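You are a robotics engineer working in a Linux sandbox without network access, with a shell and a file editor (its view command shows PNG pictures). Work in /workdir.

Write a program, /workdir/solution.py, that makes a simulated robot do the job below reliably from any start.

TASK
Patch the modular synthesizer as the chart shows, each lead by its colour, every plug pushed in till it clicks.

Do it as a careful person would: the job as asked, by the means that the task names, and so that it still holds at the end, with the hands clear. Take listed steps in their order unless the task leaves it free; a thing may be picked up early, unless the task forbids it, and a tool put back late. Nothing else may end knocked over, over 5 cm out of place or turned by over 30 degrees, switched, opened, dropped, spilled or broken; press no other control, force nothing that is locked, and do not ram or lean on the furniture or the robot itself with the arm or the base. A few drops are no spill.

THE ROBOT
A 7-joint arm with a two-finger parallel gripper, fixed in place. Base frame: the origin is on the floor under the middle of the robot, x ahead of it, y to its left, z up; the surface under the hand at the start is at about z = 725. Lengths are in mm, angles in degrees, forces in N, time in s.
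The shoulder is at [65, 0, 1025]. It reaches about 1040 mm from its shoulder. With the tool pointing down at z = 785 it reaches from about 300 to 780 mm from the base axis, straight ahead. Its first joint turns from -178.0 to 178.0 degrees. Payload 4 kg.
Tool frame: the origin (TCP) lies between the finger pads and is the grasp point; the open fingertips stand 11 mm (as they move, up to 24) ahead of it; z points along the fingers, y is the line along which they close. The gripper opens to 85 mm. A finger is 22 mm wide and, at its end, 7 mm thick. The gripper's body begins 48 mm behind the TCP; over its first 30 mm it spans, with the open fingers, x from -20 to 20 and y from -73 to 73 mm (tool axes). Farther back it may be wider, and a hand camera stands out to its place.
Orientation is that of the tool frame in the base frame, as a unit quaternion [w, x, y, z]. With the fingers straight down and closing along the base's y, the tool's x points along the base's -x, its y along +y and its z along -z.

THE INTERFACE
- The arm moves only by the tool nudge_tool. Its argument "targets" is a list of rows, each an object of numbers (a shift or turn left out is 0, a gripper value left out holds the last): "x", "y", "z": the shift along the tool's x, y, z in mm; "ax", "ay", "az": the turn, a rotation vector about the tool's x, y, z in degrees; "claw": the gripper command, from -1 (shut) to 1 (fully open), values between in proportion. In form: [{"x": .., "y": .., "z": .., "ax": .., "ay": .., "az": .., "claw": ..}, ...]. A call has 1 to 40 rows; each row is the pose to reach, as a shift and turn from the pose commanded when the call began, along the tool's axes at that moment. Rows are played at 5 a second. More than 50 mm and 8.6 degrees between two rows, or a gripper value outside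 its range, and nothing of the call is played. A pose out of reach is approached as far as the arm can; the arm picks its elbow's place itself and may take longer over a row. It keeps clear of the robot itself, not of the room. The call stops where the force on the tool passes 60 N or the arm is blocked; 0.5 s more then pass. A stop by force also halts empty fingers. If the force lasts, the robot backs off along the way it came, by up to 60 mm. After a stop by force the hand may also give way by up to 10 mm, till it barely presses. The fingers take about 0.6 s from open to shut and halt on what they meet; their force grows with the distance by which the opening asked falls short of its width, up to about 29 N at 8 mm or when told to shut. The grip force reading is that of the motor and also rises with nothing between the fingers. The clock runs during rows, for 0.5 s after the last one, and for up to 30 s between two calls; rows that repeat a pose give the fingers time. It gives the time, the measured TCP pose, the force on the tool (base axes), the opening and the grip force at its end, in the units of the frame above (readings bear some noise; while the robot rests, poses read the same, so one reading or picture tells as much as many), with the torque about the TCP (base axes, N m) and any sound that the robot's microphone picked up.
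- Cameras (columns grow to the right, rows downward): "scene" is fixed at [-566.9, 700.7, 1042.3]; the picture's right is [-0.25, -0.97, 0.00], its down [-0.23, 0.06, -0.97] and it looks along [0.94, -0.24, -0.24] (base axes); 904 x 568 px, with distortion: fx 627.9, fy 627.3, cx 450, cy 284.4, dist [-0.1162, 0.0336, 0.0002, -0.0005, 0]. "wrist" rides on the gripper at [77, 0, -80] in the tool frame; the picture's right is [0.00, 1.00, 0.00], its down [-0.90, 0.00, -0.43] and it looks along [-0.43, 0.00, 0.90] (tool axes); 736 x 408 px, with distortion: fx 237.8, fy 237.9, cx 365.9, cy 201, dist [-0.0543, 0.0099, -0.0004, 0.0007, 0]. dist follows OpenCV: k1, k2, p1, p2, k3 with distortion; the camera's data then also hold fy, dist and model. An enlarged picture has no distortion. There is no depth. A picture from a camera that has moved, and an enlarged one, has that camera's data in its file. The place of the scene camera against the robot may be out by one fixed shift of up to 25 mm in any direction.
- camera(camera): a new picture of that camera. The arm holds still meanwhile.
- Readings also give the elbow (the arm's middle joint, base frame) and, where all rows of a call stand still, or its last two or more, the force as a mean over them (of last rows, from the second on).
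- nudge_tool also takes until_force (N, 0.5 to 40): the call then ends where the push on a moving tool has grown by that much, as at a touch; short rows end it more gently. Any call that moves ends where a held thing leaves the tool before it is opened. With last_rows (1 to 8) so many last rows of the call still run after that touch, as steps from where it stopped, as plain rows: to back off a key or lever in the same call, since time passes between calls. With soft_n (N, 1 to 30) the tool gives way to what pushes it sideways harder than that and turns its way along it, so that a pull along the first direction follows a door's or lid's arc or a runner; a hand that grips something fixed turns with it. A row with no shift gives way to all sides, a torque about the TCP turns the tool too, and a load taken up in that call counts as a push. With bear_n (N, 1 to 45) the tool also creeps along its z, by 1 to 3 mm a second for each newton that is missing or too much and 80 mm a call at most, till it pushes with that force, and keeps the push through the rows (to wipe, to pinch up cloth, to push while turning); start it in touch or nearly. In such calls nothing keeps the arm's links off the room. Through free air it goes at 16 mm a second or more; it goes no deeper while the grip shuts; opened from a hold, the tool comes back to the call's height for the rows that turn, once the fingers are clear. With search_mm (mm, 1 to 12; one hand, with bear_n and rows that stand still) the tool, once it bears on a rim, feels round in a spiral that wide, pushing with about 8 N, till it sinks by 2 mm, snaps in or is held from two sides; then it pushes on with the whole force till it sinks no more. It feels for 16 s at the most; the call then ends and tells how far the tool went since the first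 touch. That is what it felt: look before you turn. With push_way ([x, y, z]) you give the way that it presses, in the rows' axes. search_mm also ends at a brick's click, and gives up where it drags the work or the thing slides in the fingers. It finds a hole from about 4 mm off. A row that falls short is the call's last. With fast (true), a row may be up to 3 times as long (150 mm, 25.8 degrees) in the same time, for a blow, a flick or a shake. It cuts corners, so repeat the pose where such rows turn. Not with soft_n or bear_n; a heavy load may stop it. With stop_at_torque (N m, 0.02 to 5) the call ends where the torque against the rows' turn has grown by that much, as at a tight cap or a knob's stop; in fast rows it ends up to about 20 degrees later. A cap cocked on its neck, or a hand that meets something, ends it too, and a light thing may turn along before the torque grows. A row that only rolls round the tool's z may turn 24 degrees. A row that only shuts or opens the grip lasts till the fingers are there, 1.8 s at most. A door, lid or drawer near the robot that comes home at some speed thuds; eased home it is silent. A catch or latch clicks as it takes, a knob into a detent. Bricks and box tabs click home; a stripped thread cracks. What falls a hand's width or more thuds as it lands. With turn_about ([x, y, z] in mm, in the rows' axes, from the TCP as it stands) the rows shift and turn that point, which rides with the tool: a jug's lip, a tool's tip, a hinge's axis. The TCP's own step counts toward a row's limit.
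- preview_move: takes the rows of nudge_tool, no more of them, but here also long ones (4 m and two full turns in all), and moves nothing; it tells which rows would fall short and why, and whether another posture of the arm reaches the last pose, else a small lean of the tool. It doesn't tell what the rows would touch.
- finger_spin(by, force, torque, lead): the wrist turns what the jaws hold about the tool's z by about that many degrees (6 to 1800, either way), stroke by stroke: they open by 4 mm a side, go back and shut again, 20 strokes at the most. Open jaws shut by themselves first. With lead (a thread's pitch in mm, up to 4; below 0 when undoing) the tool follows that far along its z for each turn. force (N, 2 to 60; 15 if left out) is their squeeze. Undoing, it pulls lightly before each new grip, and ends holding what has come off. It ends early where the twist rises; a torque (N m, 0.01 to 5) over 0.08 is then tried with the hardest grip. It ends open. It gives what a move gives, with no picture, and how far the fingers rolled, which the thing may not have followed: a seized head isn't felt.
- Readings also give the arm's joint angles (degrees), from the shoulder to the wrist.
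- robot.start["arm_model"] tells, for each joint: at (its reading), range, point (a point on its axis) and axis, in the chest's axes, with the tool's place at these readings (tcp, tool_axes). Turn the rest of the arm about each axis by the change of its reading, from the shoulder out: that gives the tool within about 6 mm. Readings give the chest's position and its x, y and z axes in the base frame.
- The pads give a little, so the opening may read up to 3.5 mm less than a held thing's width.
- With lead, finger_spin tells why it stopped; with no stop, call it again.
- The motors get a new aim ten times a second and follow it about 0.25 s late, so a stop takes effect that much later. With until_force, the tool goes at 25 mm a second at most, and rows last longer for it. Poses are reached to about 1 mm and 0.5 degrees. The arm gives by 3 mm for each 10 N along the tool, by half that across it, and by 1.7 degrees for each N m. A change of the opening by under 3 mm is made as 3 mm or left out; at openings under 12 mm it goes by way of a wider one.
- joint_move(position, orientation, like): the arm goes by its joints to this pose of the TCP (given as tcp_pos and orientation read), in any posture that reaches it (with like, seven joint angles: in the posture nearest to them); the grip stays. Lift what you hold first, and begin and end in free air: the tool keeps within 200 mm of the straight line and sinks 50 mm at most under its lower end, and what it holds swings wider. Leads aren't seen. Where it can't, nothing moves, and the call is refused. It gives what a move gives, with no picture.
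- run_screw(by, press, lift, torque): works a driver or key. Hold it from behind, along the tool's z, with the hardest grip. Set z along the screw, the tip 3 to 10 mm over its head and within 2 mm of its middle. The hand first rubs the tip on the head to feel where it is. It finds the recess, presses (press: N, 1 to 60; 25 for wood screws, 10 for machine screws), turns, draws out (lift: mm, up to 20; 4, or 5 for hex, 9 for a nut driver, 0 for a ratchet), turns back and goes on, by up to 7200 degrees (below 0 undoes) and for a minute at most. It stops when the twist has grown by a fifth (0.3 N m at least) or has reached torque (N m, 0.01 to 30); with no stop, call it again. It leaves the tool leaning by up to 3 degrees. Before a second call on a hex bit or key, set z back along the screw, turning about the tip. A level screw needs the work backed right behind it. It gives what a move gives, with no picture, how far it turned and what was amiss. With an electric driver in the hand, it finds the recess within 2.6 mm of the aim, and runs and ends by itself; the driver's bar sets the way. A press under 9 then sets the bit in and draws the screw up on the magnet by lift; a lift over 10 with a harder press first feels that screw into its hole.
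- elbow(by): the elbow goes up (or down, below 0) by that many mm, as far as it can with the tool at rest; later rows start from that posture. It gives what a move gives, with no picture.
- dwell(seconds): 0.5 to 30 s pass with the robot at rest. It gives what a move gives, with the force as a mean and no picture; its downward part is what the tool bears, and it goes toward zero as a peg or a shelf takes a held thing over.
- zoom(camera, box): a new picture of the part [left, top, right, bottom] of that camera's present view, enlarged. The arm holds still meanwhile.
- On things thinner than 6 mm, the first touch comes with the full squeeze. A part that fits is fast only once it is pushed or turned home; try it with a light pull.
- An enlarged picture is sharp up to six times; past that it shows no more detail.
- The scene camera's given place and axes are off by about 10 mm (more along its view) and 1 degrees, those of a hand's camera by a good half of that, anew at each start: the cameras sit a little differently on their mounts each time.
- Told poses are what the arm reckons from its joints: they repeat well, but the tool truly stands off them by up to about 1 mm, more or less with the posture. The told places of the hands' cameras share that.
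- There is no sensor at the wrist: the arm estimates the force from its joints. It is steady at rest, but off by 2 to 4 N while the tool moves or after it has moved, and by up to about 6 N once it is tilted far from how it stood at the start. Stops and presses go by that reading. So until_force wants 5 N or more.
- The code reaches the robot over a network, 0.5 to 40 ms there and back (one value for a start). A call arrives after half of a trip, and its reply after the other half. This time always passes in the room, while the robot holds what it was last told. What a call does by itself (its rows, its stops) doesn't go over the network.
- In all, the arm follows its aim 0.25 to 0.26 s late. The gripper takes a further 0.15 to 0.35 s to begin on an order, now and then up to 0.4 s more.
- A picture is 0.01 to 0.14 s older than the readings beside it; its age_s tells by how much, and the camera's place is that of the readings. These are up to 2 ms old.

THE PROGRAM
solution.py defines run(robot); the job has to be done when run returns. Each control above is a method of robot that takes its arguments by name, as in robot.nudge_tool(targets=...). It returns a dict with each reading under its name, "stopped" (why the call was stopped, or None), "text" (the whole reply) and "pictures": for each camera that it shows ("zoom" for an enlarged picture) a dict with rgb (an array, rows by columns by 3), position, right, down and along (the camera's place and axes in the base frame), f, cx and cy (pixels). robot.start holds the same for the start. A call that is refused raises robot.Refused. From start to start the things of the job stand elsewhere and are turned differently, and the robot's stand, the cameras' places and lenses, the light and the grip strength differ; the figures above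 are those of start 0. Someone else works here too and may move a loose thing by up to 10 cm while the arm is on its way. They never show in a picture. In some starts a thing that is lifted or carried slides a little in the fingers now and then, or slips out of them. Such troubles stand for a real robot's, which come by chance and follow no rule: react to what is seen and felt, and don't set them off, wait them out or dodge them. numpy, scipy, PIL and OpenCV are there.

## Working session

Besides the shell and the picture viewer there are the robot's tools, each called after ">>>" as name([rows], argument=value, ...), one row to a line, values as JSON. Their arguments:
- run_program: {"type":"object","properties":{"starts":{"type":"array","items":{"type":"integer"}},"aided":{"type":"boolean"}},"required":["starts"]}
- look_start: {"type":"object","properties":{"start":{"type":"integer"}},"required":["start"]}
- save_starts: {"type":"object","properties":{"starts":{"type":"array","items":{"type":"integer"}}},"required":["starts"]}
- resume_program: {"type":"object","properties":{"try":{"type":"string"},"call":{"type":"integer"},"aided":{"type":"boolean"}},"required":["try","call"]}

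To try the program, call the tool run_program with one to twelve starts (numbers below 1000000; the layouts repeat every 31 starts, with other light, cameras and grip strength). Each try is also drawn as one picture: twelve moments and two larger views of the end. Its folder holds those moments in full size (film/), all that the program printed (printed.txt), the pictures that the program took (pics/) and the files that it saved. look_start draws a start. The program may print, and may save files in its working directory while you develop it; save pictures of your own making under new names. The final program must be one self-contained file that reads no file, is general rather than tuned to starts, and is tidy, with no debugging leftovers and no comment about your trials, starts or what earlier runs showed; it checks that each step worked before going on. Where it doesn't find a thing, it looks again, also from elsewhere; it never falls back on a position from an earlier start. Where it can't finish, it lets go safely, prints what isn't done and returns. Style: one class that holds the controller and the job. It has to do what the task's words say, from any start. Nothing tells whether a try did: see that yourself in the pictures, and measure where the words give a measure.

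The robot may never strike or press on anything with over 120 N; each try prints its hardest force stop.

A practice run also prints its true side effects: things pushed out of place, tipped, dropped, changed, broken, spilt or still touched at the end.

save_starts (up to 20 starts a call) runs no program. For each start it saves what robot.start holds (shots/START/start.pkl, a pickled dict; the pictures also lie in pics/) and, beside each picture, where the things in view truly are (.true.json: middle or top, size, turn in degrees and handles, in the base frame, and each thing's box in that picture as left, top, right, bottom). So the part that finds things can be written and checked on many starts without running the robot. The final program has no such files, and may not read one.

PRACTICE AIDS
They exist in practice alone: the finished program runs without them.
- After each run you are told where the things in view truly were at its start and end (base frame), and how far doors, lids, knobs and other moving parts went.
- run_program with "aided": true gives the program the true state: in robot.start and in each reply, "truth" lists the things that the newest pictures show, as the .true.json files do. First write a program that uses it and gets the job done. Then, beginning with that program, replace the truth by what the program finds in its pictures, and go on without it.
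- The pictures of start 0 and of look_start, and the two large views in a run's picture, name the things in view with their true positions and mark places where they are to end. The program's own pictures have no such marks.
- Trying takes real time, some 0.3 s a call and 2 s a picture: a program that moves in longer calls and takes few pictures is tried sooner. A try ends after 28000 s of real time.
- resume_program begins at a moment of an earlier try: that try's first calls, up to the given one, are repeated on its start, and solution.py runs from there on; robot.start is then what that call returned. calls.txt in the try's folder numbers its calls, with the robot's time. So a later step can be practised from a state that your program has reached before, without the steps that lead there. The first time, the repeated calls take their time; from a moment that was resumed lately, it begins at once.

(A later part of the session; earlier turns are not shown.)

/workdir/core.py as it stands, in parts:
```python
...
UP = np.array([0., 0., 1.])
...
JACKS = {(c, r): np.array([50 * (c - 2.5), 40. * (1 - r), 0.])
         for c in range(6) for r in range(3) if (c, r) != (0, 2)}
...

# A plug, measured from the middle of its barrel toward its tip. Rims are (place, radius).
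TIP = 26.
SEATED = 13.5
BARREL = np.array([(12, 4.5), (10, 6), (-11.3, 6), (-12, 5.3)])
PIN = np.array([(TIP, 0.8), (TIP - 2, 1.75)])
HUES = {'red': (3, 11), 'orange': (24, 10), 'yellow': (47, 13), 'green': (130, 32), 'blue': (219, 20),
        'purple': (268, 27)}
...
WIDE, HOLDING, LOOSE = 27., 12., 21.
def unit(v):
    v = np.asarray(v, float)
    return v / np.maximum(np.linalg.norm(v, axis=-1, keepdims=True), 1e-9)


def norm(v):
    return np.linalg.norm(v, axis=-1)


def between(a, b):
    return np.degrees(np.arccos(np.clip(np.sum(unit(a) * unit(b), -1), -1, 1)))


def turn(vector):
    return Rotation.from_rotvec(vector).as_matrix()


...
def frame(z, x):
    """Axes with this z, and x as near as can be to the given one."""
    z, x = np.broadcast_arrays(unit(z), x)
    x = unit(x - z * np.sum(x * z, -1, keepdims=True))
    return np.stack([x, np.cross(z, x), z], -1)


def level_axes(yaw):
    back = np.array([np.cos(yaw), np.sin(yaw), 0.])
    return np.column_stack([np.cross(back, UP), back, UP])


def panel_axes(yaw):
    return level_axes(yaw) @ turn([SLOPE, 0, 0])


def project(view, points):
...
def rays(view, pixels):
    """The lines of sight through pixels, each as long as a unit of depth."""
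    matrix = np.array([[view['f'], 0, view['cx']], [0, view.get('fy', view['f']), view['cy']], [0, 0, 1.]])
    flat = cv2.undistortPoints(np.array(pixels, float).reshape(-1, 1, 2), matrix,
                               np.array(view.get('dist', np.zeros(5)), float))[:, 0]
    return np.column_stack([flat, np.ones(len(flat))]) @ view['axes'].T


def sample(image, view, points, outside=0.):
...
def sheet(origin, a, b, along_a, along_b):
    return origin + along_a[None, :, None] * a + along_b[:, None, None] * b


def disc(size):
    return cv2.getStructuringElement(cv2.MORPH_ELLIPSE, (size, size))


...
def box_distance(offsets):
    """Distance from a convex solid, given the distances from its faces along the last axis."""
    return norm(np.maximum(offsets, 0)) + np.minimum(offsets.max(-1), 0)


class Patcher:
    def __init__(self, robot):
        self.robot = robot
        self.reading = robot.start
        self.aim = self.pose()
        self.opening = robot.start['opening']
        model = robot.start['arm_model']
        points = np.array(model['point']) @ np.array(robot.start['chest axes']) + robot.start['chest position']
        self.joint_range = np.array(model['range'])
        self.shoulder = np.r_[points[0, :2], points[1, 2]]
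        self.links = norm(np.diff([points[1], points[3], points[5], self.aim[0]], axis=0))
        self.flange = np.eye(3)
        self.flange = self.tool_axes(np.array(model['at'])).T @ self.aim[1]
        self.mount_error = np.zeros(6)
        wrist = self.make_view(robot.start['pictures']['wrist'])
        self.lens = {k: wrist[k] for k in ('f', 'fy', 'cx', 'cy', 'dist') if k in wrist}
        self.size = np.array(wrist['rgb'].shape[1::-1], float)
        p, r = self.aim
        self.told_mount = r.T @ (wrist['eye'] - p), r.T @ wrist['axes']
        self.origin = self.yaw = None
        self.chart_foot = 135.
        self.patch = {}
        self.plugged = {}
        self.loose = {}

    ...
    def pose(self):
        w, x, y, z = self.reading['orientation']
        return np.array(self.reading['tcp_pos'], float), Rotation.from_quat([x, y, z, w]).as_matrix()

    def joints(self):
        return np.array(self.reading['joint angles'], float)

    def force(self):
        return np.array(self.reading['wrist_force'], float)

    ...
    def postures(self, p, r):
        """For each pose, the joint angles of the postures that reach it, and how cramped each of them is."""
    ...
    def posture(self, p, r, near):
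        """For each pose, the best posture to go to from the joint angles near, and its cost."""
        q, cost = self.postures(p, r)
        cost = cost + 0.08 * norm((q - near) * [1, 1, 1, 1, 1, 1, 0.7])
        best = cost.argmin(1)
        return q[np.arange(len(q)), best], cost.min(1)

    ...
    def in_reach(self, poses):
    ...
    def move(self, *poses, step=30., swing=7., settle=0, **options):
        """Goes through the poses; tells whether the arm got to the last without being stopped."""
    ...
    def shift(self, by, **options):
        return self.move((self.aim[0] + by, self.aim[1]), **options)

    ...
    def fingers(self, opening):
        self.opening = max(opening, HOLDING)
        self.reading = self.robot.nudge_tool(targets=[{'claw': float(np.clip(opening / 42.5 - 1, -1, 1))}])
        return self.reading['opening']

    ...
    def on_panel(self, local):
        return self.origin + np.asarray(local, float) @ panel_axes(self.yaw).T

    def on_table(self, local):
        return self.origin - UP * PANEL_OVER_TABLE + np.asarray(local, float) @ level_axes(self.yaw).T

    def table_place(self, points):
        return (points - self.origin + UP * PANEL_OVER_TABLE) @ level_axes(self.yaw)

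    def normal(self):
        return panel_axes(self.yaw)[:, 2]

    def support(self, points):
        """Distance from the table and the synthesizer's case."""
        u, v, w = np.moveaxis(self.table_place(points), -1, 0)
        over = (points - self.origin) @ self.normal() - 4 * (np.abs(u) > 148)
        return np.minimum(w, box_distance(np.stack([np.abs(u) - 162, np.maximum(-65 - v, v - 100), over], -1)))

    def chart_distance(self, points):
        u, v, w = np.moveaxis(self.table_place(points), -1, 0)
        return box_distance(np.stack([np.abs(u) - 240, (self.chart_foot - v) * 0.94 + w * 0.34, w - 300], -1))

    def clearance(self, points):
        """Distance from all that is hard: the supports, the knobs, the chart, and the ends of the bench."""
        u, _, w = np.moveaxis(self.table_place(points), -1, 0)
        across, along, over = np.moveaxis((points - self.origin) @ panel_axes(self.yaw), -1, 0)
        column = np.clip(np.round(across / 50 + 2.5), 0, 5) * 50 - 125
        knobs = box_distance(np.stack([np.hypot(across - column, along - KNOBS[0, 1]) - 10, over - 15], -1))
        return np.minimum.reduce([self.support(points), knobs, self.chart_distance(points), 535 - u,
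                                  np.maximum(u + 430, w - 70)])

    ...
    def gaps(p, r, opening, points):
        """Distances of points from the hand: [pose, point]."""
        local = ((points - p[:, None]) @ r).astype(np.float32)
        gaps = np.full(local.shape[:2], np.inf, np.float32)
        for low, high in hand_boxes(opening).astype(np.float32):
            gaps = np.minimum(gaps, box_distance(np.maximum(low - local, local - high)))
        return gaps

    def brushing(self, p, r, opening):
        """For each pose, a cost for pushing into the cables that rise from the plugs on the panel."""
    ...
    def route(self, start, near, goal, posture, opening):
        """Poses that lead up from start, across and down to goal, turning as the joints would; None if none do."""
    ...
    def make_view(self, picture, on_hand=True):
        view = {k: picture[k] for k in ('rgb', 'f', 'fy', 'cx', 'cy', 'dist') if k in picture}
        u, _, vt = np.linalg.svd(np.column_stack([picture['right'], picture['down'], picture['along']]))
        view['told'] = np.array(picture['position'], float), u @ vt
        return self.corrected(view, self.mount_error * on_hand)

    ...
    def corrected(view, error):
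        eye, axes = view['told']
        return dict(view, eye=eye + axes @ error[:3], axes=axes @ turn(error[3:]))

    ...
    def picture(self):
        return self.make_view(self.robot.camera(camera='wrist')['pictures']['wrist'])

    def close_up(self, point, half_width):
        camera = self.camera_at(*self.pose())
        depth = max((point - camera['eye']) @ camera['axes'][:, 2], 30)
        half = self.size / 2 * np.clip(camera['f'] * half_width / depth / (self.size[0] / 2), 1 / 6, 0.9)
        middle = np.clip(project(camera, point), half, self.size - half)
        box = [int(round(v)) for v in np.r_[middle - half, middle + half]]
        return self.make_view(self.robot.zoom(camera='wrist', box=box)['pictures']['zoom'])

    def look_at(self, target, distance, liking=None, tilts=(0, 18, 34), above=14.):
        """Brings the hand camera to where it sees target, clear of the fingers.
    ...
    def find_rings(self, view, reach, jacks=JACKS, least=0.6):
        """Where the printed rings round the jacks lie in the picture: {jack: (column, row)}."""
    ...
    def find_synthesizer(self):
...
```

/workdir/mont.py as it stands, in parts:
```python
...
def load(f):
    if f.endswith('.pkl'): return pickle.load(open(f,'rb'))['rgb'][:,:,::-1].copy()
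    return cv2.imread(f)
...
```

View /workdir/v/a.png

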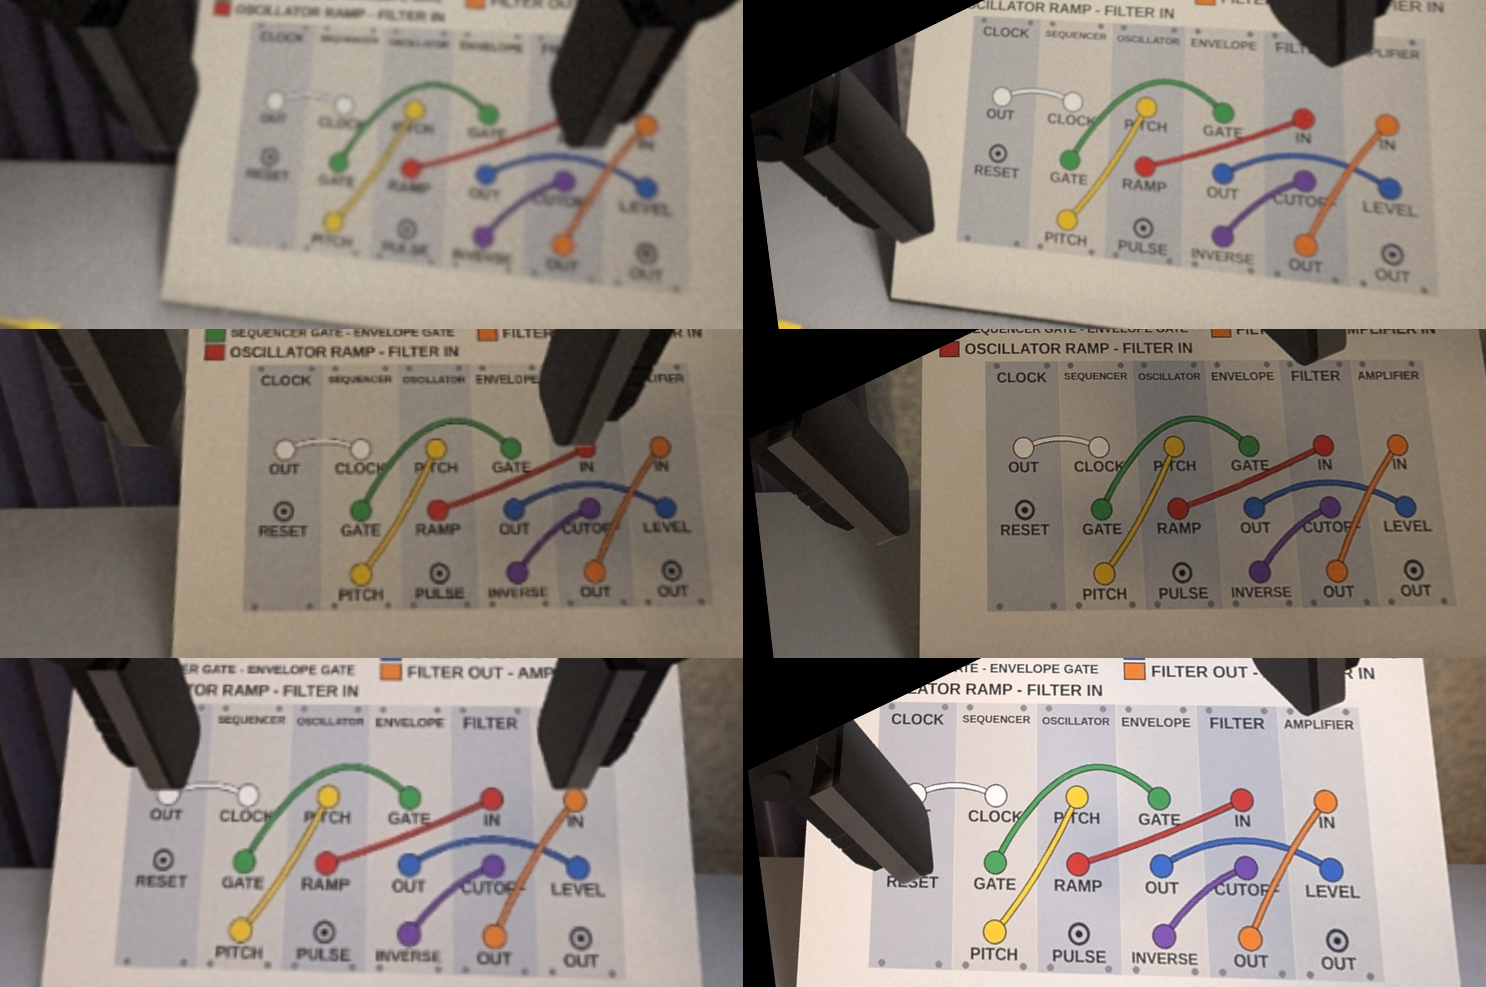

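```bash
cd /workdir && python - <<'E'
s=open('core.py').read()
s=s.replace('''# A plug, measured''','''# The chart draws the same jacks on a board that leans behind the synthesizer.
CHART_SPOTS = np.array([(55. * (c - 2.5), 72 + 43. * (2 - r), 0.) for c, r in JACKS])
CHART_SIZE = 215., 320.

# A plug, measured''')
s=s.replace('''        self.chart_foot = 135.
''','''        self.chart = np.array([0., 150., 0., np.radians(66)])
''')
a=s.index('    def chart_distance'); b=s.index('    def clearance')
s=s[:a]+'''    def chart_frame(self, chart):
        """The middle of the chart's foot and its axes, for its shift along u and v, its turn and its slope."""
        return self.on_table([chart[0], chart[1], 0]), level_axes(self.yaw + chart[2]) @ turn([chart[3], 0, 0])

    def chart_distance(self, points):
        foot, axes = self.chart_frame(self.chart)
        across, along, ahead = np.moveaxis((points - foot) @ axes, -1, 0)
        return box_distance(np.stack([np.abs(across) - CHART_SIZE[0], along - CHART_SIZE[1], ahead - 3], -1))

'''+s[b:]
s+='''
    # ---- Reading the chart

    def chart_spots(self, view):
        """Where the chart's drawn jacks lie in the picture, or None."""
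        foot, axes = self.chart_frame(self.chart)
        grid = sheet(foot, axes[:, 0], axes[:, 1], np.arange(-270., 270), np.arange(10., 250))
        flat = cv2.GaussianBlur(np.log(sample(view['rgb'], view, grid).astype(np.float32) + 10), (0, 0), 0.6)
        edges = ((cv2.Sobel(flat, -1, 1, 0) + 1j * cv2.Sobel(flat, -1, 0, 1)) ** 2).sum(2)
        edges = cv2.GaussianBlur(np.dstack([edges.real, edges.imag]).astype(np.float32), (0, 0), 0.8)
        edges /= norm(edges)[..., None] + 0.1
        x, y = np.meshgrid(np.arange(-10, 11), np.arange(-10, 11))
        ring = np.exp(-((np.hypot(x, y) - 7.2) / 1.8) ** 2 + 2j * np.arctan2(y, x))
        round_ = cv2.filter2D(edges[..., 0], -1, ring.real) + cv2.filter2D(edges[..., 1], -1, ring.imag)
        j, i = np.nonzero((round_ == cv2.dilate(round_, disc(21))) & (round_ > 0.25 * np.abs(ring).sum()))
        order = np.argsort(-round_[j, i])[:30]
        found, places = (i + 1j * j)[order], grid[j, i][order]
        spots = CHART_SPOTS[:, 0] + 1j * CHART_SPOTS[:, 1]
        guesses = [a + (b - a) / 110 * (spots - spot) for a in found for b in found for spot in spots
                   if abs((b - a) / 110 - 1) < 0.3]
        if not guesses:
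            return None
        misses = np.abs(np.array(guesses)[..., None] - found)
        misses = misses[np.minimum(misses.min(2), 14).sum(1).argmin()]
        seen, matched = project(view, places[misses.argmin(1)]), misses.min(1) < 14

        def drawn(chart):
            foot, axes = self.chart_frame(chart)
            return project(view, foot + CHART_SPOTS @ axes.T)

        chart = least_squares(lambda chart: (drawn(chart) - seen)[matched].ravel(), self.chart,
                              x_scale=[1, 1, 0.005, 0.005], loss='soft_l1').x
        spots = drawn(chart)
        apart = norm(spots[:, None] - project(view, places)).min(1) / norm(spots[0] - spots[1])
        self.note('chart', chart[:2], np.degrees(chart[2:]), np.sort(apart)[-4:])
        if np.sum(apart < 0.08) < len(spots) - 2:
            return None
        self.chart = chart
        return spots

    def chart_leads(self, view):
        """{colour: its two jacks} as the chart shows in this picture, or None if it can't be made out."""
        if self.chart_spots(view) is None:
            return None
        foot, axes = self.chart_frame(self.chart)
        circle = np.array([(np.cos(a), np.sin(a), 0) for a in np.arange(12) * np.pi / 6])
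        leads = {}
        for jack, spot in zip(JACKS, CHART_SPOTS):
            middle, inner, paper = (sample(view['rgb'], view, foot + (spot + radius * circle) @ axes.T) + 1.
                                    for radius in (1, 3, 13))
            rgb = np.median(np.vstack([middle, inner]), 0) / np.median(paper, 0)
            hue, saturation, _ = cv2.cvtColor(np.float32([[rgb]]), cv2.COLOR_RGB2HSV)[0, 0]
            if saturation > 0.3:
                colour = min(HUES, key=lambda c: abs((hue - HUES[c][0] + 180) % 360 - 180))
                leads.setdefault(colour, []).append(jack)
            elif middle.mean() > 0.97 * np.median(paper, 0).mean():
                leads.setdefault('white', []).append(jack)
        self.note('chart leads', leads)
        return leads if leads and all(len(jacks) == 2 for jacks in leads.values()) else None

    def read_chart(self):
        """Reads the chart from several places, till two readings agree."""
        readings = []
        for u, v, distance in ((0, -.7, 300), (.4, -.6, 320), (-.4, -.6, 320), (0, -.4, 340), (0, -1, 260), (.2, -.3, 280)):
            foot, axes = self.chart_frame(self.chart)
            middle = foot + axes @ CHART_SPOTS.mean(0)
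            towards = level_axes(self.yaw) @ [u, v, 1]
            self.look_at(middle, distance, lambda t, r: between(t, towards) + 20 * np.abs(r[..., 0] @ axes[:, 0]),
                         tilts=(18, 34, 45), above=18)
            view = self.close_up(middle, 330)
            self.show('chart', view)
            leads = self.chart_leads(view)
            if leads and leads in readings:
                self.patch = leads
                return True
            readings.append(leads)
        self.patch = max(filter(None, readings), key=len, default={})
        return bool(self.patch)

    # ---- Plugs in pictures

    @staticmethod
    def balanced(rgb):
        """The picture without its colour cast."""
        some = rgb[::6, ::6].reshape(-1, 3) + 1.
        some = some[(some.mean(1) > 50) & (some.max(1) < 252)]
        chroma, white = some / some.mean(1, keepdims=True), np.array([1.05, 1, 0.95])
        for tolerance in (0.25, 0.12, 0.06):
            grey = np.abs(chroma / white - 1).max(1, initial=0) < tolerance
            if grey.sum() > 50:
                white = np.median(chroma[grey], 0)
        return cv2.GaussianBlur((rgb / white / 255).astype(np.float32), (0, 0), 0.6)

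    def tint(self, view, colour):
        """How much each pixel looks like a lead of this colour, from 0 to 1."""
        if 'hsv' not in view:
            rgb = self.balanced(view['rgb'])
            view['hsv'], view['light'] = cv2.cvtColor(rgb, cv2.COLOR_RGB2HSV), np.log(rgb.mean(2) + 0.05)
        if colour not in view:
            hue, saturation, value = np.moveaxis(view['hsv'], 2, 0)
            if colour == 'white':
                distance = max(self.table_place(view['eye'])[2], 100)
                shrink = min(1, distance / view['f'] / 0.8)
                small = cv2.resize(view['light'], None, fx=shrink, fy=shrink, interpolation=cv2.INTER_AREA)
                size = int(34 * view['f'] * shrink / distance) | 1
                ground = cv2.medianBlur(np.uint8(np.clip(small * 75 + 230, 0, 255)), size) / 75 - 230 / 75
                rise = view['light'] - cv2.resize(ground, view['light'].shape[::-1])
                like = np.clip((rise - 0.04) / 0.1, 0, 1) * np.clip((0.24 - saturation) / 0.08, 0, 1)
            else:
                middle, width = HUES[colour]
                apart = np.abs((hue - middle + 180) % 360 - 180)
                like = (np.clip((saturation - 0.17) / 0.25, 0, 1) * np.clip((1.15 - apart / width) / 0.3, 0, 1)
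                        * np.clip((saturation * value - 0.035) / 0.04, 0, 1))
            view[colour] = like.astype(np.float32)
        return view[colour]

    @staticmethod
    def outline(middles, ways, eye):
        """Points on the outlines of plugs seen from eye, their outward normals, and which lie on the pin."""
        ray = unit(middles - eye)
        side = unit(np.cross(ways, ray))
        ahead = np.cross(ray, side)
        cos, sin = np.sum(ways * ray, 1)[:, None], np.sum(ways * ahead, 1)[:, None]
        across = np.cross(ways, side)
        flanks = ([(t, 6, 0) for t in np.linspace(-10, 9, 7)] + [(-14.5, 3.7, 0), (-17, 3.4, 0), (-20, 3.05, 0)]
                  + [(t, 1.75, 1) for t in (17, 19.5, 22)])
        t, r, pin = np.array(flanks + [(t, -r, pin) for t, r, pin in flanks]).T
        points = [t[:, None] * ways[:, None] + r[:, None] * side[:, None]]
        normals, on_pin = [np.sign(r)[:, None] * side[:, None]], [pin]
        for rims, angles, pin in ((BARREL, (-50, -35, -20, -10, -5, 5, 10, 20, 35, 50, 125, 140, -125, -140), 0),
                                  (PIN, (-45, -15, 0, 15, 45), 1)):
            a, b = np.cos(np.radians(angles)), np.sin(np.radians(angles))
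            flat = np.hypot(b, a * cos)
            outermost = np.argmax((a * sin)[..., None] * rims[:, 0] + flat[..., None] * rims[:, 1], -1)
            t, r = np.moveaxis(rims[outermost], -1, 0)
            lateral = r * b / np.maximum(flat, 1e-6)
            deep = r * a * np.sum(across * ahead, 1)[:, None] / np.maximum(flat, 1e-6)
            points.append(t[..., None] * ways[:, None] + lateral[..., None] * side[:, None]
                          + deep[..., None] * across[:, None])
            normals.append(a[:, None] * ahead[:, None] + b[:, None] * side[:, None])
            on_pin.append(np.full(len(angles), pin))
        return middles[:, None] + np.concatenate(points, 1), np.concatenate(normals, 1), np.concatenate(on_pin) > 0

    def plug_match(self, view, colour, middles, ways, gap):
        """How well plugs at these places show in a picture; gap is the width over which edges are judged."""
        key = colour, gap
        if key not in view:
            scale = view['f'] / norm(middles.mean(0) - view['eye'])
            layers = np.dstack([self.tint(view, colour), view['light']])
            view[key] = cv2.GaussianBlur(layers, (0, 0), max(0.5, 0.7 * gap * scale))
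        points, normals, pin = self.outline(middles, ways, view['eye'])
        step = sample(view[key], view, points - gap * normals) - sample(view[key], view, points + gap * normals)
        contrast = np.tanh(np.abs(step[..., 1]) / 0.25)
        body = step[..., 0] / 0.85
        if colour == 'white':
            body = 0.3 * body + 0.7 * contrast * np.where(step[..., 1] > 0, 1, 0.5)
        inner = middles[:, None] + np.array([7, 2, -3, -8, -16, -21])[:, None] * ways[:, None]
        filled = sample(view[key], view, inner)[..., 0].mean(1)
        return 0.65 * body[:, ~pin].mean(1) + 0.2 * contrast[:, pin].mean(1) + 0.15 * filled

    def unrest(self, middles, ways):
        """A cost for plugs that would be sunk into their support, and a slight one for those that float."""
        ends = self.support(middles[:, None] + np.array([-11, 10])[:, None] * ways[:, None]) - 6
        return 0.03 * np.maximum(-ends - 0.5, 0).sum(1) + 0.02 * np.tanh(np.abs(ends) / 4).sum(1)

    def fit_plug(self, views, colour, middle, way, shifts, tilts, gaps, cost):
        """Refines a plug's place; the rows of shifts and tilts are the spreads in which it is sought."""
        random = np.random.default_rng(0)
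        shifts, tilts = np.array(shifts, float), np.array(tilts, float)
        count = len(shifts) + len(tilts)
        mean, spread = np.zeros(count), np.eye(count)

        def place(x):
            return middle + x[:, :len(shifts)] @ shifts, unit(way + x[:, len(shifts):] @ tilts)

        for gap in gaps:
            spread = spread + np.eye(count) * (0.12 * gap) ** 2
            for _ in range(4):
                x = np.vstack([mean, random.multivariate_normal(mean, spread, 250)])
                score = np.mean([self.plug_match(v, colour, *place(x), gap) for v in views], 0)
                order = np.argsort(cost(*place(x)) - score)[:25]
                weights = np.linspace(1, 0.1, len(order))
                moved = x[order] - mean
                spread = 0.25 * spread + 0.75 * (moved.T * weights) @ moved / weights.sum()
                mean = weights @ x[order] / weights.sum()
        middles, ways = place(mean[None])
        return middles[0], ways[0], np.array([self.plug_match(v, colour, middles, ways, gaps[-1])[0] for v in views])

    def search_plug(self, views, colour, middles):
        """The loose plug that best fits the pictures, sought in every direction from these places."""
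        k = np.arange(260) + 0.5
        z, around = np.r_[1 - k / 130, np.zeros(40)], np.r_[k * 2.39996, np.arange(40) * np.pi / 20]
        ways = np.column_stack([np.sqrt(1 - z * z) * np.cos(around), np.sqrt(1 - z * z) * np.sin(around), z])
        places = (middles[:, None, None] + np.array([-4, 0, 4])[:, None, None] * ways).reshape(-1, 3)
        ways = np.tile(ways, (3 * len(middles), 1))
        score = np.mean([self.plug_match(v, colour, places, ways, 2.) for v in views], 0) - self.unrest(places, ways)
        fits = []
        for _ in range(2):
            k = score.argmax()
            score[ways @ ways[k] > 0.3] = -np.inf
            fits.append(self.refit_plug(views, colour, places[k], ways[k], 2.))
        return max(fits, key=lambda fit: fit[2].mean() - self.unrest(fit[0][None], fit[1][None])[0])

    def refit_plug(self, views, colour, middle, way, spread):
        sight = frame(middle - views[0]['eye'], views[0]['axes'][:, 0]).T * [[1], [1], [2]]
        tilts = frame(way, np.roll(way, 1) + 0.3)[:, :2].T
        return self.fit_plug(views, colour, middle, way, spread * sight, 0.08 * spread * tilts, (2., 1.2, 0.7),
                             self.unrest)

    def thick_places(self, view, colour):
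        """Places where the colour is as thick as a plug: by their support, and by their size in the picture."""
        thick = cv2.distanceTransform(np.uint8(self.tint(view, colour) > 0.5), cv2.DIST_L2, 5)
        thick = cv2.GaussianBlur(thick, (0, 0), 0.4 + view['f'] / 600)
        scale = view['f'] / max(self.table_place(view['eye'])[2], 80)
        j, i = np.nonzero((thick == cv2.dilate(thick, disc(int(10 * scale) | 1))) & (thick > 1.5))
        if not len(i):
            return []
        order = np.argsort(-thick[j, i])[:300]
        sight, size = rays(view, np.column_stack([i, j])[order]), thick[j, i][order] / view['f']
        depth = np.full(len(sight), 40.)
        for _ in range(25):
            points = view['eye'] + depth[:, None] * sight
            depth += (np.minimum(self.support(points), self.chart_distance(points) + 6) - 6) / norm(sight)
        places = []
        for point, ray, radius, far in zip(points, sight, size * depth, depth):
            u, v, _ = self.table_place(point)
            taken = [self.on_panel(JACKS[jack] + [0, 0, 12]) - view['eye'] for jack, c in self.plugged.items() if c == colour]
            if (3.6 < radius < 13 and abs(u) < 440 and abs(v) < 420 and self.chart_distance(point) > 3
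                    and all(norm(np.cross(t, unit(ray))) > 11 for t in taken)
                    and all(norm(point - other[0]) > 17 for other in places)):
                places.append((point, view['eye'] + ray * far * min(1, 6 / radius), abs(radius - 6)))
        return sorted(places, key=lambda place: place[2])

    def examine(self, colour, point, reach):
        """Looks closely at a place; gives the picture and the plugs of the colour that show near there."""
        view = self.close_up(point, max(2.2 * reach, 70))
        found = []
        for resting, by_size, _ in self.thick_places(view, colour)[:4]:
            if norm(np.cross(resting - view['eye'], unit(point - view['eye']))) < reach + 12:
                middle, way, match = self.search_plug([view], colour, np.array([resting, by_size]))
                found.append((match[0], middle, way))
        self.show('examine_' + colour, view, found)
        return view, sorted(found, key=lambda plug: -plug[0])

    def survey(self):
        """Notes the loose plugs that show from where the hand is."""
        view = self.picture()
        for colour in self.patch:
            places = [place[0] for place in self.thick_places(view, colour)]
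            self.loose[colour] = places[:3] + [old for old in self.loose.get(colour, [])
                                               if all(norm(old - new) > 20 for new in places)][:3]
        return view

    def plugs_in_sight(self, colour):
        view = self.survey()
        places = self.thick_places(view, colour)[:5]
        self.show('survey_' + colour, view, marks=[place[0] for place in places])
        found = []
        for resting, _, _ in places:
            if all(norm(resting - plug['middle']) > 20 for plug in found):
                close, plugs = self.examine(colour, resting, 20)
                found += [dict(colour=colour, middle=middle, way=way, match=match, views=[close])
                          for match, middle, way in plugs[:1] if match > 0.5]
        self.note('in sight', colour, [(p['match'], self.table_place(p['middle'])) for p in found])
        return found

    def confirm(self, plug):
        """Looks at a plug from a second side, and places it by both pictures."""
        first = plug['views'][0]
        ray = unit(first['eye'] - plug['middle'])
        if not self.look_at(plug['middle'], 230, lambda t, r: 3 * np.maximum(32 - between(t, ray), 0)
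                            + 30 * np.abs(t @ plug['way']) + 0.3 * between(r[..., 0], plug['way'])):
            return False
        view = self.close_up(plug['middle'], 80)
        along = plug['middle'] + np.arange(-24, 61, 3.)[:, None] * ray
        thick = cv2.distanceTransform(np.uint8(self.tint(view, plug['colour']) > 0.5), cv2.DIST_L2, 5)
        likely = sample(thick, view, along) * (self.support(along) > 2)
        views = [view, first]
        middle, way, match = self.search_plug(views, plug['colour'], np.array([plug['middle'], along[likely.argmax()]]))
        self.note('confirm', match, self.table_place(middle), way @ level_axes(self.yaw), 'was', self.table_place(plug['middle']), plug['way'] @ level_axes(self.yaw))
        self.show('confirm_' + plug['colour'], view, [(match[0], middle, way)])
        plug.update(middle=middle, way=way, match=match.min(), views=views)
        return match.min() > 0.45

    def find_plugs(self, colour):
        """Yields lists of the loose plugs of a colour, as seen from one place after another."""
        hints = self.loose.get(colour, [])[:2]
        places = [np.mean(hints, 0)] if len(hints) == 2 and norm(hints[0] - hints[1]) < 150 else hints
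        stations = ((0, -110), (-240, 0), (240, 0), (-200, -170), (200, -170), (0, 30), (-260, 130), (260, 130))
        for place in places + [self.on_table([u, v, 20]) for u, v in stations]:
            if self.look_at(place, 310):
                yield self.plugs_in_sight(colour)

    # ---- Choosing how to hold a plug

    @staticmethod
    def in_hand(angle):
        """Middle and way of a plug in the tool's axes, when the fingers meet it at this angle from behind.

        The fingertips' lower corner stands 5 mm beyond the plug's axis, so just clear of a table.
        """
        sin, cos = np.sin(np.radians(angle)), np.cos(np.radians(angle))
        way = np.array([sin, 0, cos])
        return [-11, 0, 24] + 5 * np.array([cos, 0, -sin]) + (11.5 - 5 * cos / sin) * way, way

    @staticmethod
    def holding(held, middle, axes):
        """The tool's poses that put a held plug at middle, with its way as the z and the hand's y as the y of axes."""
        r = axes @ frame(held[1], np.cross([0, 1., 0], held[1])).T
        return middle - r @ held[0], r

    def grasps(self, plug, angles):
        """Tool poses that take the plug, the poses from which they are approached, and the holds."""
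        way, middle = plug['way'], plug['middle']
        roll = np.radians(np.arange(0, 360, 15.))
        level = frame(way, UP + 1e-3)
        tops = np.vstack([np.cos(roll)[:, None] * level[:, 0] + np.sin(roll)[:, None] * level[:, 1], self.normal()])
        out = []
        for angle in angles:
            held = self.in_hand(abs(angle))
            p, r = self.holding(held, middle, frame(way, tops))
            if angle < 0:
                r = r * [-1, -1, 1]
                held = held[0] * [-1, 1, 1], held[1] * [-1, 1, 1]
            room = self.room(p, r, WIDE)
            backs = unit(frame(way, tops)[..., 0] - r[..., 2])
            for k in np.nonzero(room > -2)[0]:
                grasp = p[k] + frame(way, tops[k])[:, 0] * max(0.7 - room[k], 0)
                cost = 0.4 * (abs(angle) - 30) + 10 * max(0.5 - room[k], 0) + 0.1 * between(tops[k], UP)
                out.append(dict(p=grasp, r=r[k], hover=grasp + 55 * backs[k], held=held, cost=cost, angle=angle))
        if not out:
            return []
        p, hover, r = (np.array([g[key] for g in out]) for key in ('p', 'hover', 'r'))
        q, reach = self.posture(p, r, self.joints())
        free = np.minimum(self.room(p, r, WIDE), self.room(hover, r, WIDE)) > 0
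        reach += self.brushing(p, r, WIDE) + 0.3 * self.postures(hover, r)[1].min(1)
        for g, q, reach, free in zip(out, q, reach, free):
            g.update(q=q, cost=g['cost'] + reach if free else np.inf)
        return sorted((g for g in out if np.isfinite(g['cost'])), key=lambda g: g['cost'])

    def seatings(self, jack, held, r_now, near):
        """The ways of setting a held plug into a jack, the cheapest first."""
        n, axes = self.normal(), panel_axes(self.yaw)
        lean = np.radians(np.arange(0, 360, 10.))
        tops = np.cos(lean)[:, None] * axes[:, 0] + np.sin(lean)[:, None] * axes[:, 1]
        p, r = self.holding(held, self.on_panel(JACKS[jack]) + (TIP - SEATED) * n, frame(-n, tops))
        q, cost = self.posture(p, r, near)
        way = r_now @ held[1]
        untwisted = turn(unit(np.cross(way, -n)) * np.radians(between(way, -n))) @ r_now
        twist = between(r[..., 1], untwisted[:, 1])
        eyes = p + r @ self.told_mount[0] + 18 * n
        hidden = np.zeros(len(p))
        for other in self.plugged:
            mast = self.on_panel(JACKS[other] + np.arange(5, 70, 6)[:, None] * UP) - self.on_panel(JACKS[jack])
            sight = unit(eyes - self.on_panel(JACKS[jack]))[:, None]
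            aside = norm(mast - sight * np.maximum(np.sum(mast * sight, -1, keepdims=True), 0)).min(1)
            hidden += 3 * np.maximum(13 - aside, 0)
        cost += (0.2 * twist + hidden + self.brushing(p, r, LOOSE) + 0.3 * self.postures(p + 120 * n, r)[1].min(1)
                 + np.where(self.room(p, r, LOOSE) > 0, 0, np.inf))
        return [dict(p=p[k], r=r[k], q=q[k], cost=cost[k], lean=np.degrees(lean[k]), twist=twist[k])
                for k in np.argsort(cost) if np.isfinite(cost[k])]

    def way_to_jack(self, start, near, seating):
        above = seating['p'] + 110 * self.normal(), seating['r']
        return self.route(start, near, above, seating['q'], HOLDING)

    def plan(self, plug, jacks):
        """The cheapest grasps of a plug from which it can go straight into one of the jacks."""
        plans = []
        for grasp in self.grasps(plug, (30, 35, 40, 45))[:5]:
            for jack in jacks:
                for seating in self.seatings(jack, grasp['held'], grasp['r'], grasp['q'])[:9:2]:
                    plans.append((grasp['cost'] + seating['cost'], grasp, jack, seating))
        return sorted(plans, key=lambda plan: plan[0])

    # ---- Taking a plug

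    def approach(self, plug, grasp, path):
        """Goes over the plug, looks at it once more, and shuts the fingers on it. Gives the hold, or None."""
        if not self.move(*path, settle=2):
            return None
        view = self.close_up(plug['middle'], 55)
        views = [view] + plug['views']
        middle, way, match = self.refit_plug(views, plug['colour'], plug['middle'], plug['way'], 1.)
        self.note('hover', match, self.table_place(middle), way @ level_axes(self.yaw))
        self.show('hover_' + plug['colour'], view, [(match[0], middle, way)])
        if match[0] < 0.45:
            return None
        plug.update(middle=middle, way=way)
        same = [g for g in self.grasps(plug, [grasp['angle']]) if between(g['r'][:, 1], grasp['r'][:, 1]) < 20]
        if not same:
            return None
        grasp = min(same, key=lambda g: g['cost'] + between(g['r'][:, 1], grasp['r'][:, 1]))
        near = grasp['p'] + unit(grasp['hover'] - grasp['p']) * 18
        arrived = (self.move((near, grasp['r']), step=15)
                   and self.move((grasp['p'], grasp['r']), step=5, settle=1, until_force=12))
        p, r = self.pose()
        self.note('at grasp', arrived, (p - grasp['p']) @ level_axes(self.yaw), self.force())
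        if norm(p - grasp['p']) < 4:
            opening = self.fingers(0)
            self.note('shut', opening, self.reading['finger_force'])
            if 9 < opening < 13.5:
                return r.T @ (middle - p), r.T @ way
            self.fingers(WIDE)
        self.move((grasp['hover'], grasp['r']))
        return None

    def look_at_held(self, colour, held):
        """The hold as a picture shows it, how well the plug shows, and the picture."""
        p, r = self.pose()
        middle, way = p + r @ held[0], r @ held[1]
        view = self.close_up(middle + 10 * way, 58)
        across = np.cross(r[:, 1], way)
        pinch = middle - 6 * way

        def moved(middles, ways):
            aside = (middles - pinch - ways * np.sum((middles - pinch) * ways, 1, keepdims=True)) @ across
            return 0.012 * np.abs(aside) + 0.0012 * between(ways, way) + 0.001 * np.abs((middles - middle) @ way)

        slide, tilt = (a.ravel()[:, None] for a in np.meshgrid(np.arange(-8, 12.1, 2), np.radians(np.arange(-35, 61, 5))))
        ways = np.cos(tilt) * way + np.sin(tilt) * across
        middles = pinch + (6 + slide) * ways
        k = np.argmax(self.plug_match(view, colour, middles, ways, 1.2) - moved(middles, ways))
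        middle, way, match = self.fit_plug([view], colour, middles[k], ways[k], [2 * way, 1.5 * across, 0.4 * r[:, 1]],
                                           [0.07 * across, 0.015 * r[:, 1]], (1.2, 0.7, 0.4), moved)
        now = r.T @ (middle - p), r.T @ way
        self.note('held', match, 'tip', now[0] + TIP * now[1], 'angle', np.degrees(np.arctan2(now[1][0], now[1][2])), np.degrees(now[1][1]), 'was', held[0] + TIP * held[1], np.degrees(np.arctan2(held[1][0], held[1][2])))
        self.show('held_' + colour, view, [(match[0], middle, way)])
        return now, match[0], view

    # ---- Plugging in

    def clicked(self):
        return 'snap' in str(self.reading.get('heard', '')) or 'click' in str(self.reading.get('heard', ''))

    def tip_place(self, held, jack):
        """Where the held plug's tip is, from the jack, in the panel's axes."""
        p, r = self.pose()
        return (p + r @ (held[0] + TIP * held[1]) - self.on_panel(JACKS[jack])) @ panel_axes(self.yaw)

    def line_up(self, held, target, **options):
        """Stands the held plug square to the panel with its tip at target."""
        n = self.normal()
        p, r = self.holding(held, target + TIP * n, frame(-n, np.cross(self.aim[1][:, 1], -n)))
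        return self.move((p, r), **options)

    def insert(self, colour, jack, held):
        """Sets the held plug into the jack and pushes it home; tells whether it clicked."""
        n, hole = self.normal(), self.on_panel(JACKS[jack])
        self.line_up(held, hole + 30 * n, step=20, settle=1)
        for attempt in range(4):
            held, match, view = self.look_at_held(colour, held)
            if match < 0.35:
                return False
            self.line_up(held, hole + 9 * n, step=10, settle=2)
            held, match, view = self.look_at_held(colour, held)
            rings = self.find_rings(view, 4, [jack], 0.5)
            if rings:
                ray = rays(view, rings[jack])[0]
                hole = view['eye'] + ray * ((hole - view['eye']) @ n) / (ray @ n)
            self.note('ring', bool(rings), (hole - self.on_panel(JACKS[jack])) @ panel_axes(self.yaw), 'tip', self.tip_place(held, jack))
            self.line_up(held, hole + 3 * n, step=3, settle=2)
            self.note('above', self.tip_place(held, jack), self.force() @ panel_axes(self.yaw))
            self.shift(-12 * n, step=1.5, until_force=8)
            depth = -self.tip_place(held, jack)[2]
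            self.note('touch', self.tip_place(held, jack), self.force() @ panel_axes(self.yaw), self.reading.get('heard'))
            self.show('touch_' + colour, self.close_up(hole + 12 * n, 58))
            if depth > 3:
                break
            self.shift(12 * n, step=5)
        else:
            return False
        for _ in range(12):
            if self.clicked():
                return True
            self.shift(-2 * n, step=2, settle=1)
            self.note('push', self.tip_place(held, jack), self.force() @ panel_axes(self.yaw), self.reading.get('heard'))
            if self.force() @ n > 28 or self.tip_place(held, jack)[2] < -SEATED - 3:
                break
        return self.clicked()

    def let_go(self):
        self.move(self.pose(), settle=1)
        self.fingers(LOOSE)
        self.shift(-45 * self.aim[1][:, 2], step=12)
        self.shift(90 * unit(self.normal() - self.aim[1][:, 2]), step=25)

    def plug_in(self, colour, jacks):
        """Takes a loose plug of the colour and puts it into one of the jacks."""
        self.fingers(WIDE)
        for plugs in self.find_plugs(colour):
            plans = [(min([p[0] for p in self.plan(plug, jacks)], default=500) - 100 * plug['match'], k)
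                     for k, plug in enumerate(plugs)]
            self.note('plans', plans)
            if not plans:
                continue
            plug = plugs[min(plans)[1]]
            if not self.confirm(plug):
                continue
            for cost, grasp, jack, seating in self.plan(plug, jacks)[:10]:
                hover, lifted = (grasp['hover'], grasp['r']), (grasp['p'] + 50 * UP, grasp['r'])
                there = self.route(self.aim, self.joints(), hover, grasp['q'], WIDE)
                onward = there and self.way_to_jack(lifted, grasp['q'], seating)
                if onward and self.in_reach(there + [(grasp['p'], grasp['r']), lifted] + onward + [(seating['p'], seating['r'])]):
                    break
            else:
                self.note('NO PLAN')
                return False
            self.note('plan', cost, grasp['angle'], grasp['q'], jack, seating['lean'], seating['twist'], seating['q'])
            held = self.approach(plug, grasp, there)
            if held is None:
                return False
            held, match, _ = self.look_at_held(colour, held)
            self.shift(50 * UP, step=15, settle=1)
            held, match, _ = self.look_at_held(colour, held)
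            for seating in self.seatings(jack, held, self.aim[1], self.joints())[:12]:
                onward = self.way_to_jack(self.aim, self.joints(), seating)
                if onward and self.in_reach(onward + [(seating['p'], seating['r'])]):
                    break
            else:
                self.note('NO WAY')
                self.shift(-48 * UP)
                self.let_go()
                return False
            self.note('carry', seating['lean'], seating['cost'], self.joints())
            self.move(*onward, step=22, swing=6)
            done = self.insert(colour, jack, held)
            self.note('INSERTED' if done else 'FAILED', colour, jack, self.joints())
            if done:
                self.plugged[jack] = colour
            self.let_go()
            return done
        return False

    def run(self):
        self.fingers(WIDE)
        if not self.find_synthesizer() or not self.read_chart():
            return
        for u in (240, -240):
            self.look_at(self.on_table([u, -30, 0]), 330)
            self.survey()
        for colour in ('white', 'yellow', 'green', 'red', 'purple', 'blue', 'orange'):
            for _ in range(4):
                jacks = [j for j in self.patch[colour] if j not in self.plugged]
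                if jacks:
                    self.note('=====', colour, jacks, self.reading['t'])
                    self.plug_in(colour, jacks)
                    self.show('scene', None)
        print('plugged', len(self.plugged))


def run(robot):
    Patcher(robot).run()
'''
open('core.py','w').write(s)
E
cat > devrun.py <<'E'
import sys, os, time, pickle, traceback
import numpy as np, cv2
from core import *
def fmt(x):
    if isinstance(x,(float,np.floating)): return '%.2f'%x
    if isinstance(x,np.ndarray):
        if x.ndim==0: return fmt(float(x))
        if x.ndim>1: return '['+' '.join(fmt(a) for a in x)+']'
        m=np.abs(x).max(initial=0); f='%.0f' if len(x)==7 else '%.2f' if m<=1.5 else '%.1f'
        return '['+' '.join(f%a for a in x)+']'
    if isinstance(x,(list,tuple)): return '('+' '.join(fmt(a) for a in x)+')'
    return str(x)
def overlay(c,view,plugs=(),marks=()):
    im=view['rgb'][:,:,::-1].copy()
    for m,mid,way in plugs:
        pts,_,_=c.outline(mid[None],way[None],view['eye'])
        for x,y in project(view,pts[0]): cv2.circle(im,(int(x*8),int(y*8)),8,(255,0,255),-1,cv2.LINE_AA,3)
        x,y=project(view,mid); cv2.putText(im,'%.2f'%m,(int(x)+40,int(y)),0,.6,(255,255,0),2)
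    for m in marks:
        x,y=project(view,m); cv2.circle(im,(int(x),int(y)),14,(255,0,255),1)
    return im
class Counter:
    def __init__(s,r): s.r=r; s.n=0; s.start=r.start; s.Refused=r.Refused
    def __getattr__(s,k):
        f=getattr(s.r,k)
        def g(**kw):
            s.n+=1; return f(**kw)
        return g
STATE=('origin','yaw','mount_error','chart','patch','plugged','loose','opening','aim')
class Dev(Patcher):
    def __init__(s,robot):
        s.log=open('log.txt','w'); s.k=0; os.makedirs('d',exist_ok=True); s.t0=time.time()
        super().__init__(Counter(robot))
    def state(s): return {k:getattr(s,k) for k in STATE if hasattr(s,k)}
    def note(s,*w):
        print('%d'%s.robot.n,*[fmt(x) for x in w],file=s.log,flush=True)
        if w[0]=='=====': pickle.dump(s.state(),open('d/state%d.pkl'%s.robot.n,'wb'))
    def show(s,name,view,plugs=(),marks=()):
        if view is None:
            sc=s.make_view(s.first['pictures']['scene'] if hasattr(s,'first') else s.robot.start['pictures']['scene'],False)
            x,y=project(sc,s.on_table([0,-40,80])); h=sc['f']*330/norm(s.origin-sc['eye'])
            box=[int(max(0,x-h)),int(max(0,y-h*.6)),int(min(904,x+h)),int(min(568,y+h*.6))]
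            view=s.make_view(s.robot.zoom(camera='scene',box=box)['pictures']['zoom'],False)
        n='d/%04d_%s'%(s.robot.n,name)
        cv2.imwrite(n+'.jpg',overlay(s,view,plugs,marks))
        pickle.dump(dict(view={k:v for k,v in view.items() if k in('rgb','f','fy','cx','cy','dist','told','eye','axes')},plugs=list(plugs),pose=s.pose(),state=s.state()),open(n+'.pkl','wb'))
def run(robot):
    c=Dev(robot)
    try: c.run()
    except Exception:
        traceback.print_exc(file=c.log); print(traceback.format_exc()[-600:])
    print('real %.0f cpu %.0f calls %d'%(time.time()-c.t0,time.process_time(),c.robot.n)); c.log.close()
class Fake:
    Refused=Exception
    def __init__(s,n=0): s.start=pickle.load(open('/workdir/shots/%d/start.pkl'%n,'rb'))
def offline(f=None,n=0,verbose=True):
    c=Patcher(Fake(n))
    if verbose: c.note=lambda *w: print(*[fmt(x) for x in w])
    if f is None: return c
    d=pickle.load(open(f,'rb'))
    for k,v in d.get('state',d).items(): setattr(c,k,v)
    return c,d
E
cat > solution.py <<'E'
import sys
sys.path.insert(0,'/workdir')
from devrun import run
E
cat > t.py <<'E'
from devrun import *
for s in (0,2,11,12,17,19):
    d=pickle.load(open(f'runs/010_start{s}/survey.pkl','rb'))
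    for i in (2,3):
        c=offline(n=s); c.origin,c.yaw=d['origin'],d['yaw']
        t=time.time(); r=c.chart_leads(c.corrected(d['views'][i],d['mount'])); print(s,i,r is not None,round(time.time()-t,2))
c.note=lambda *w:None
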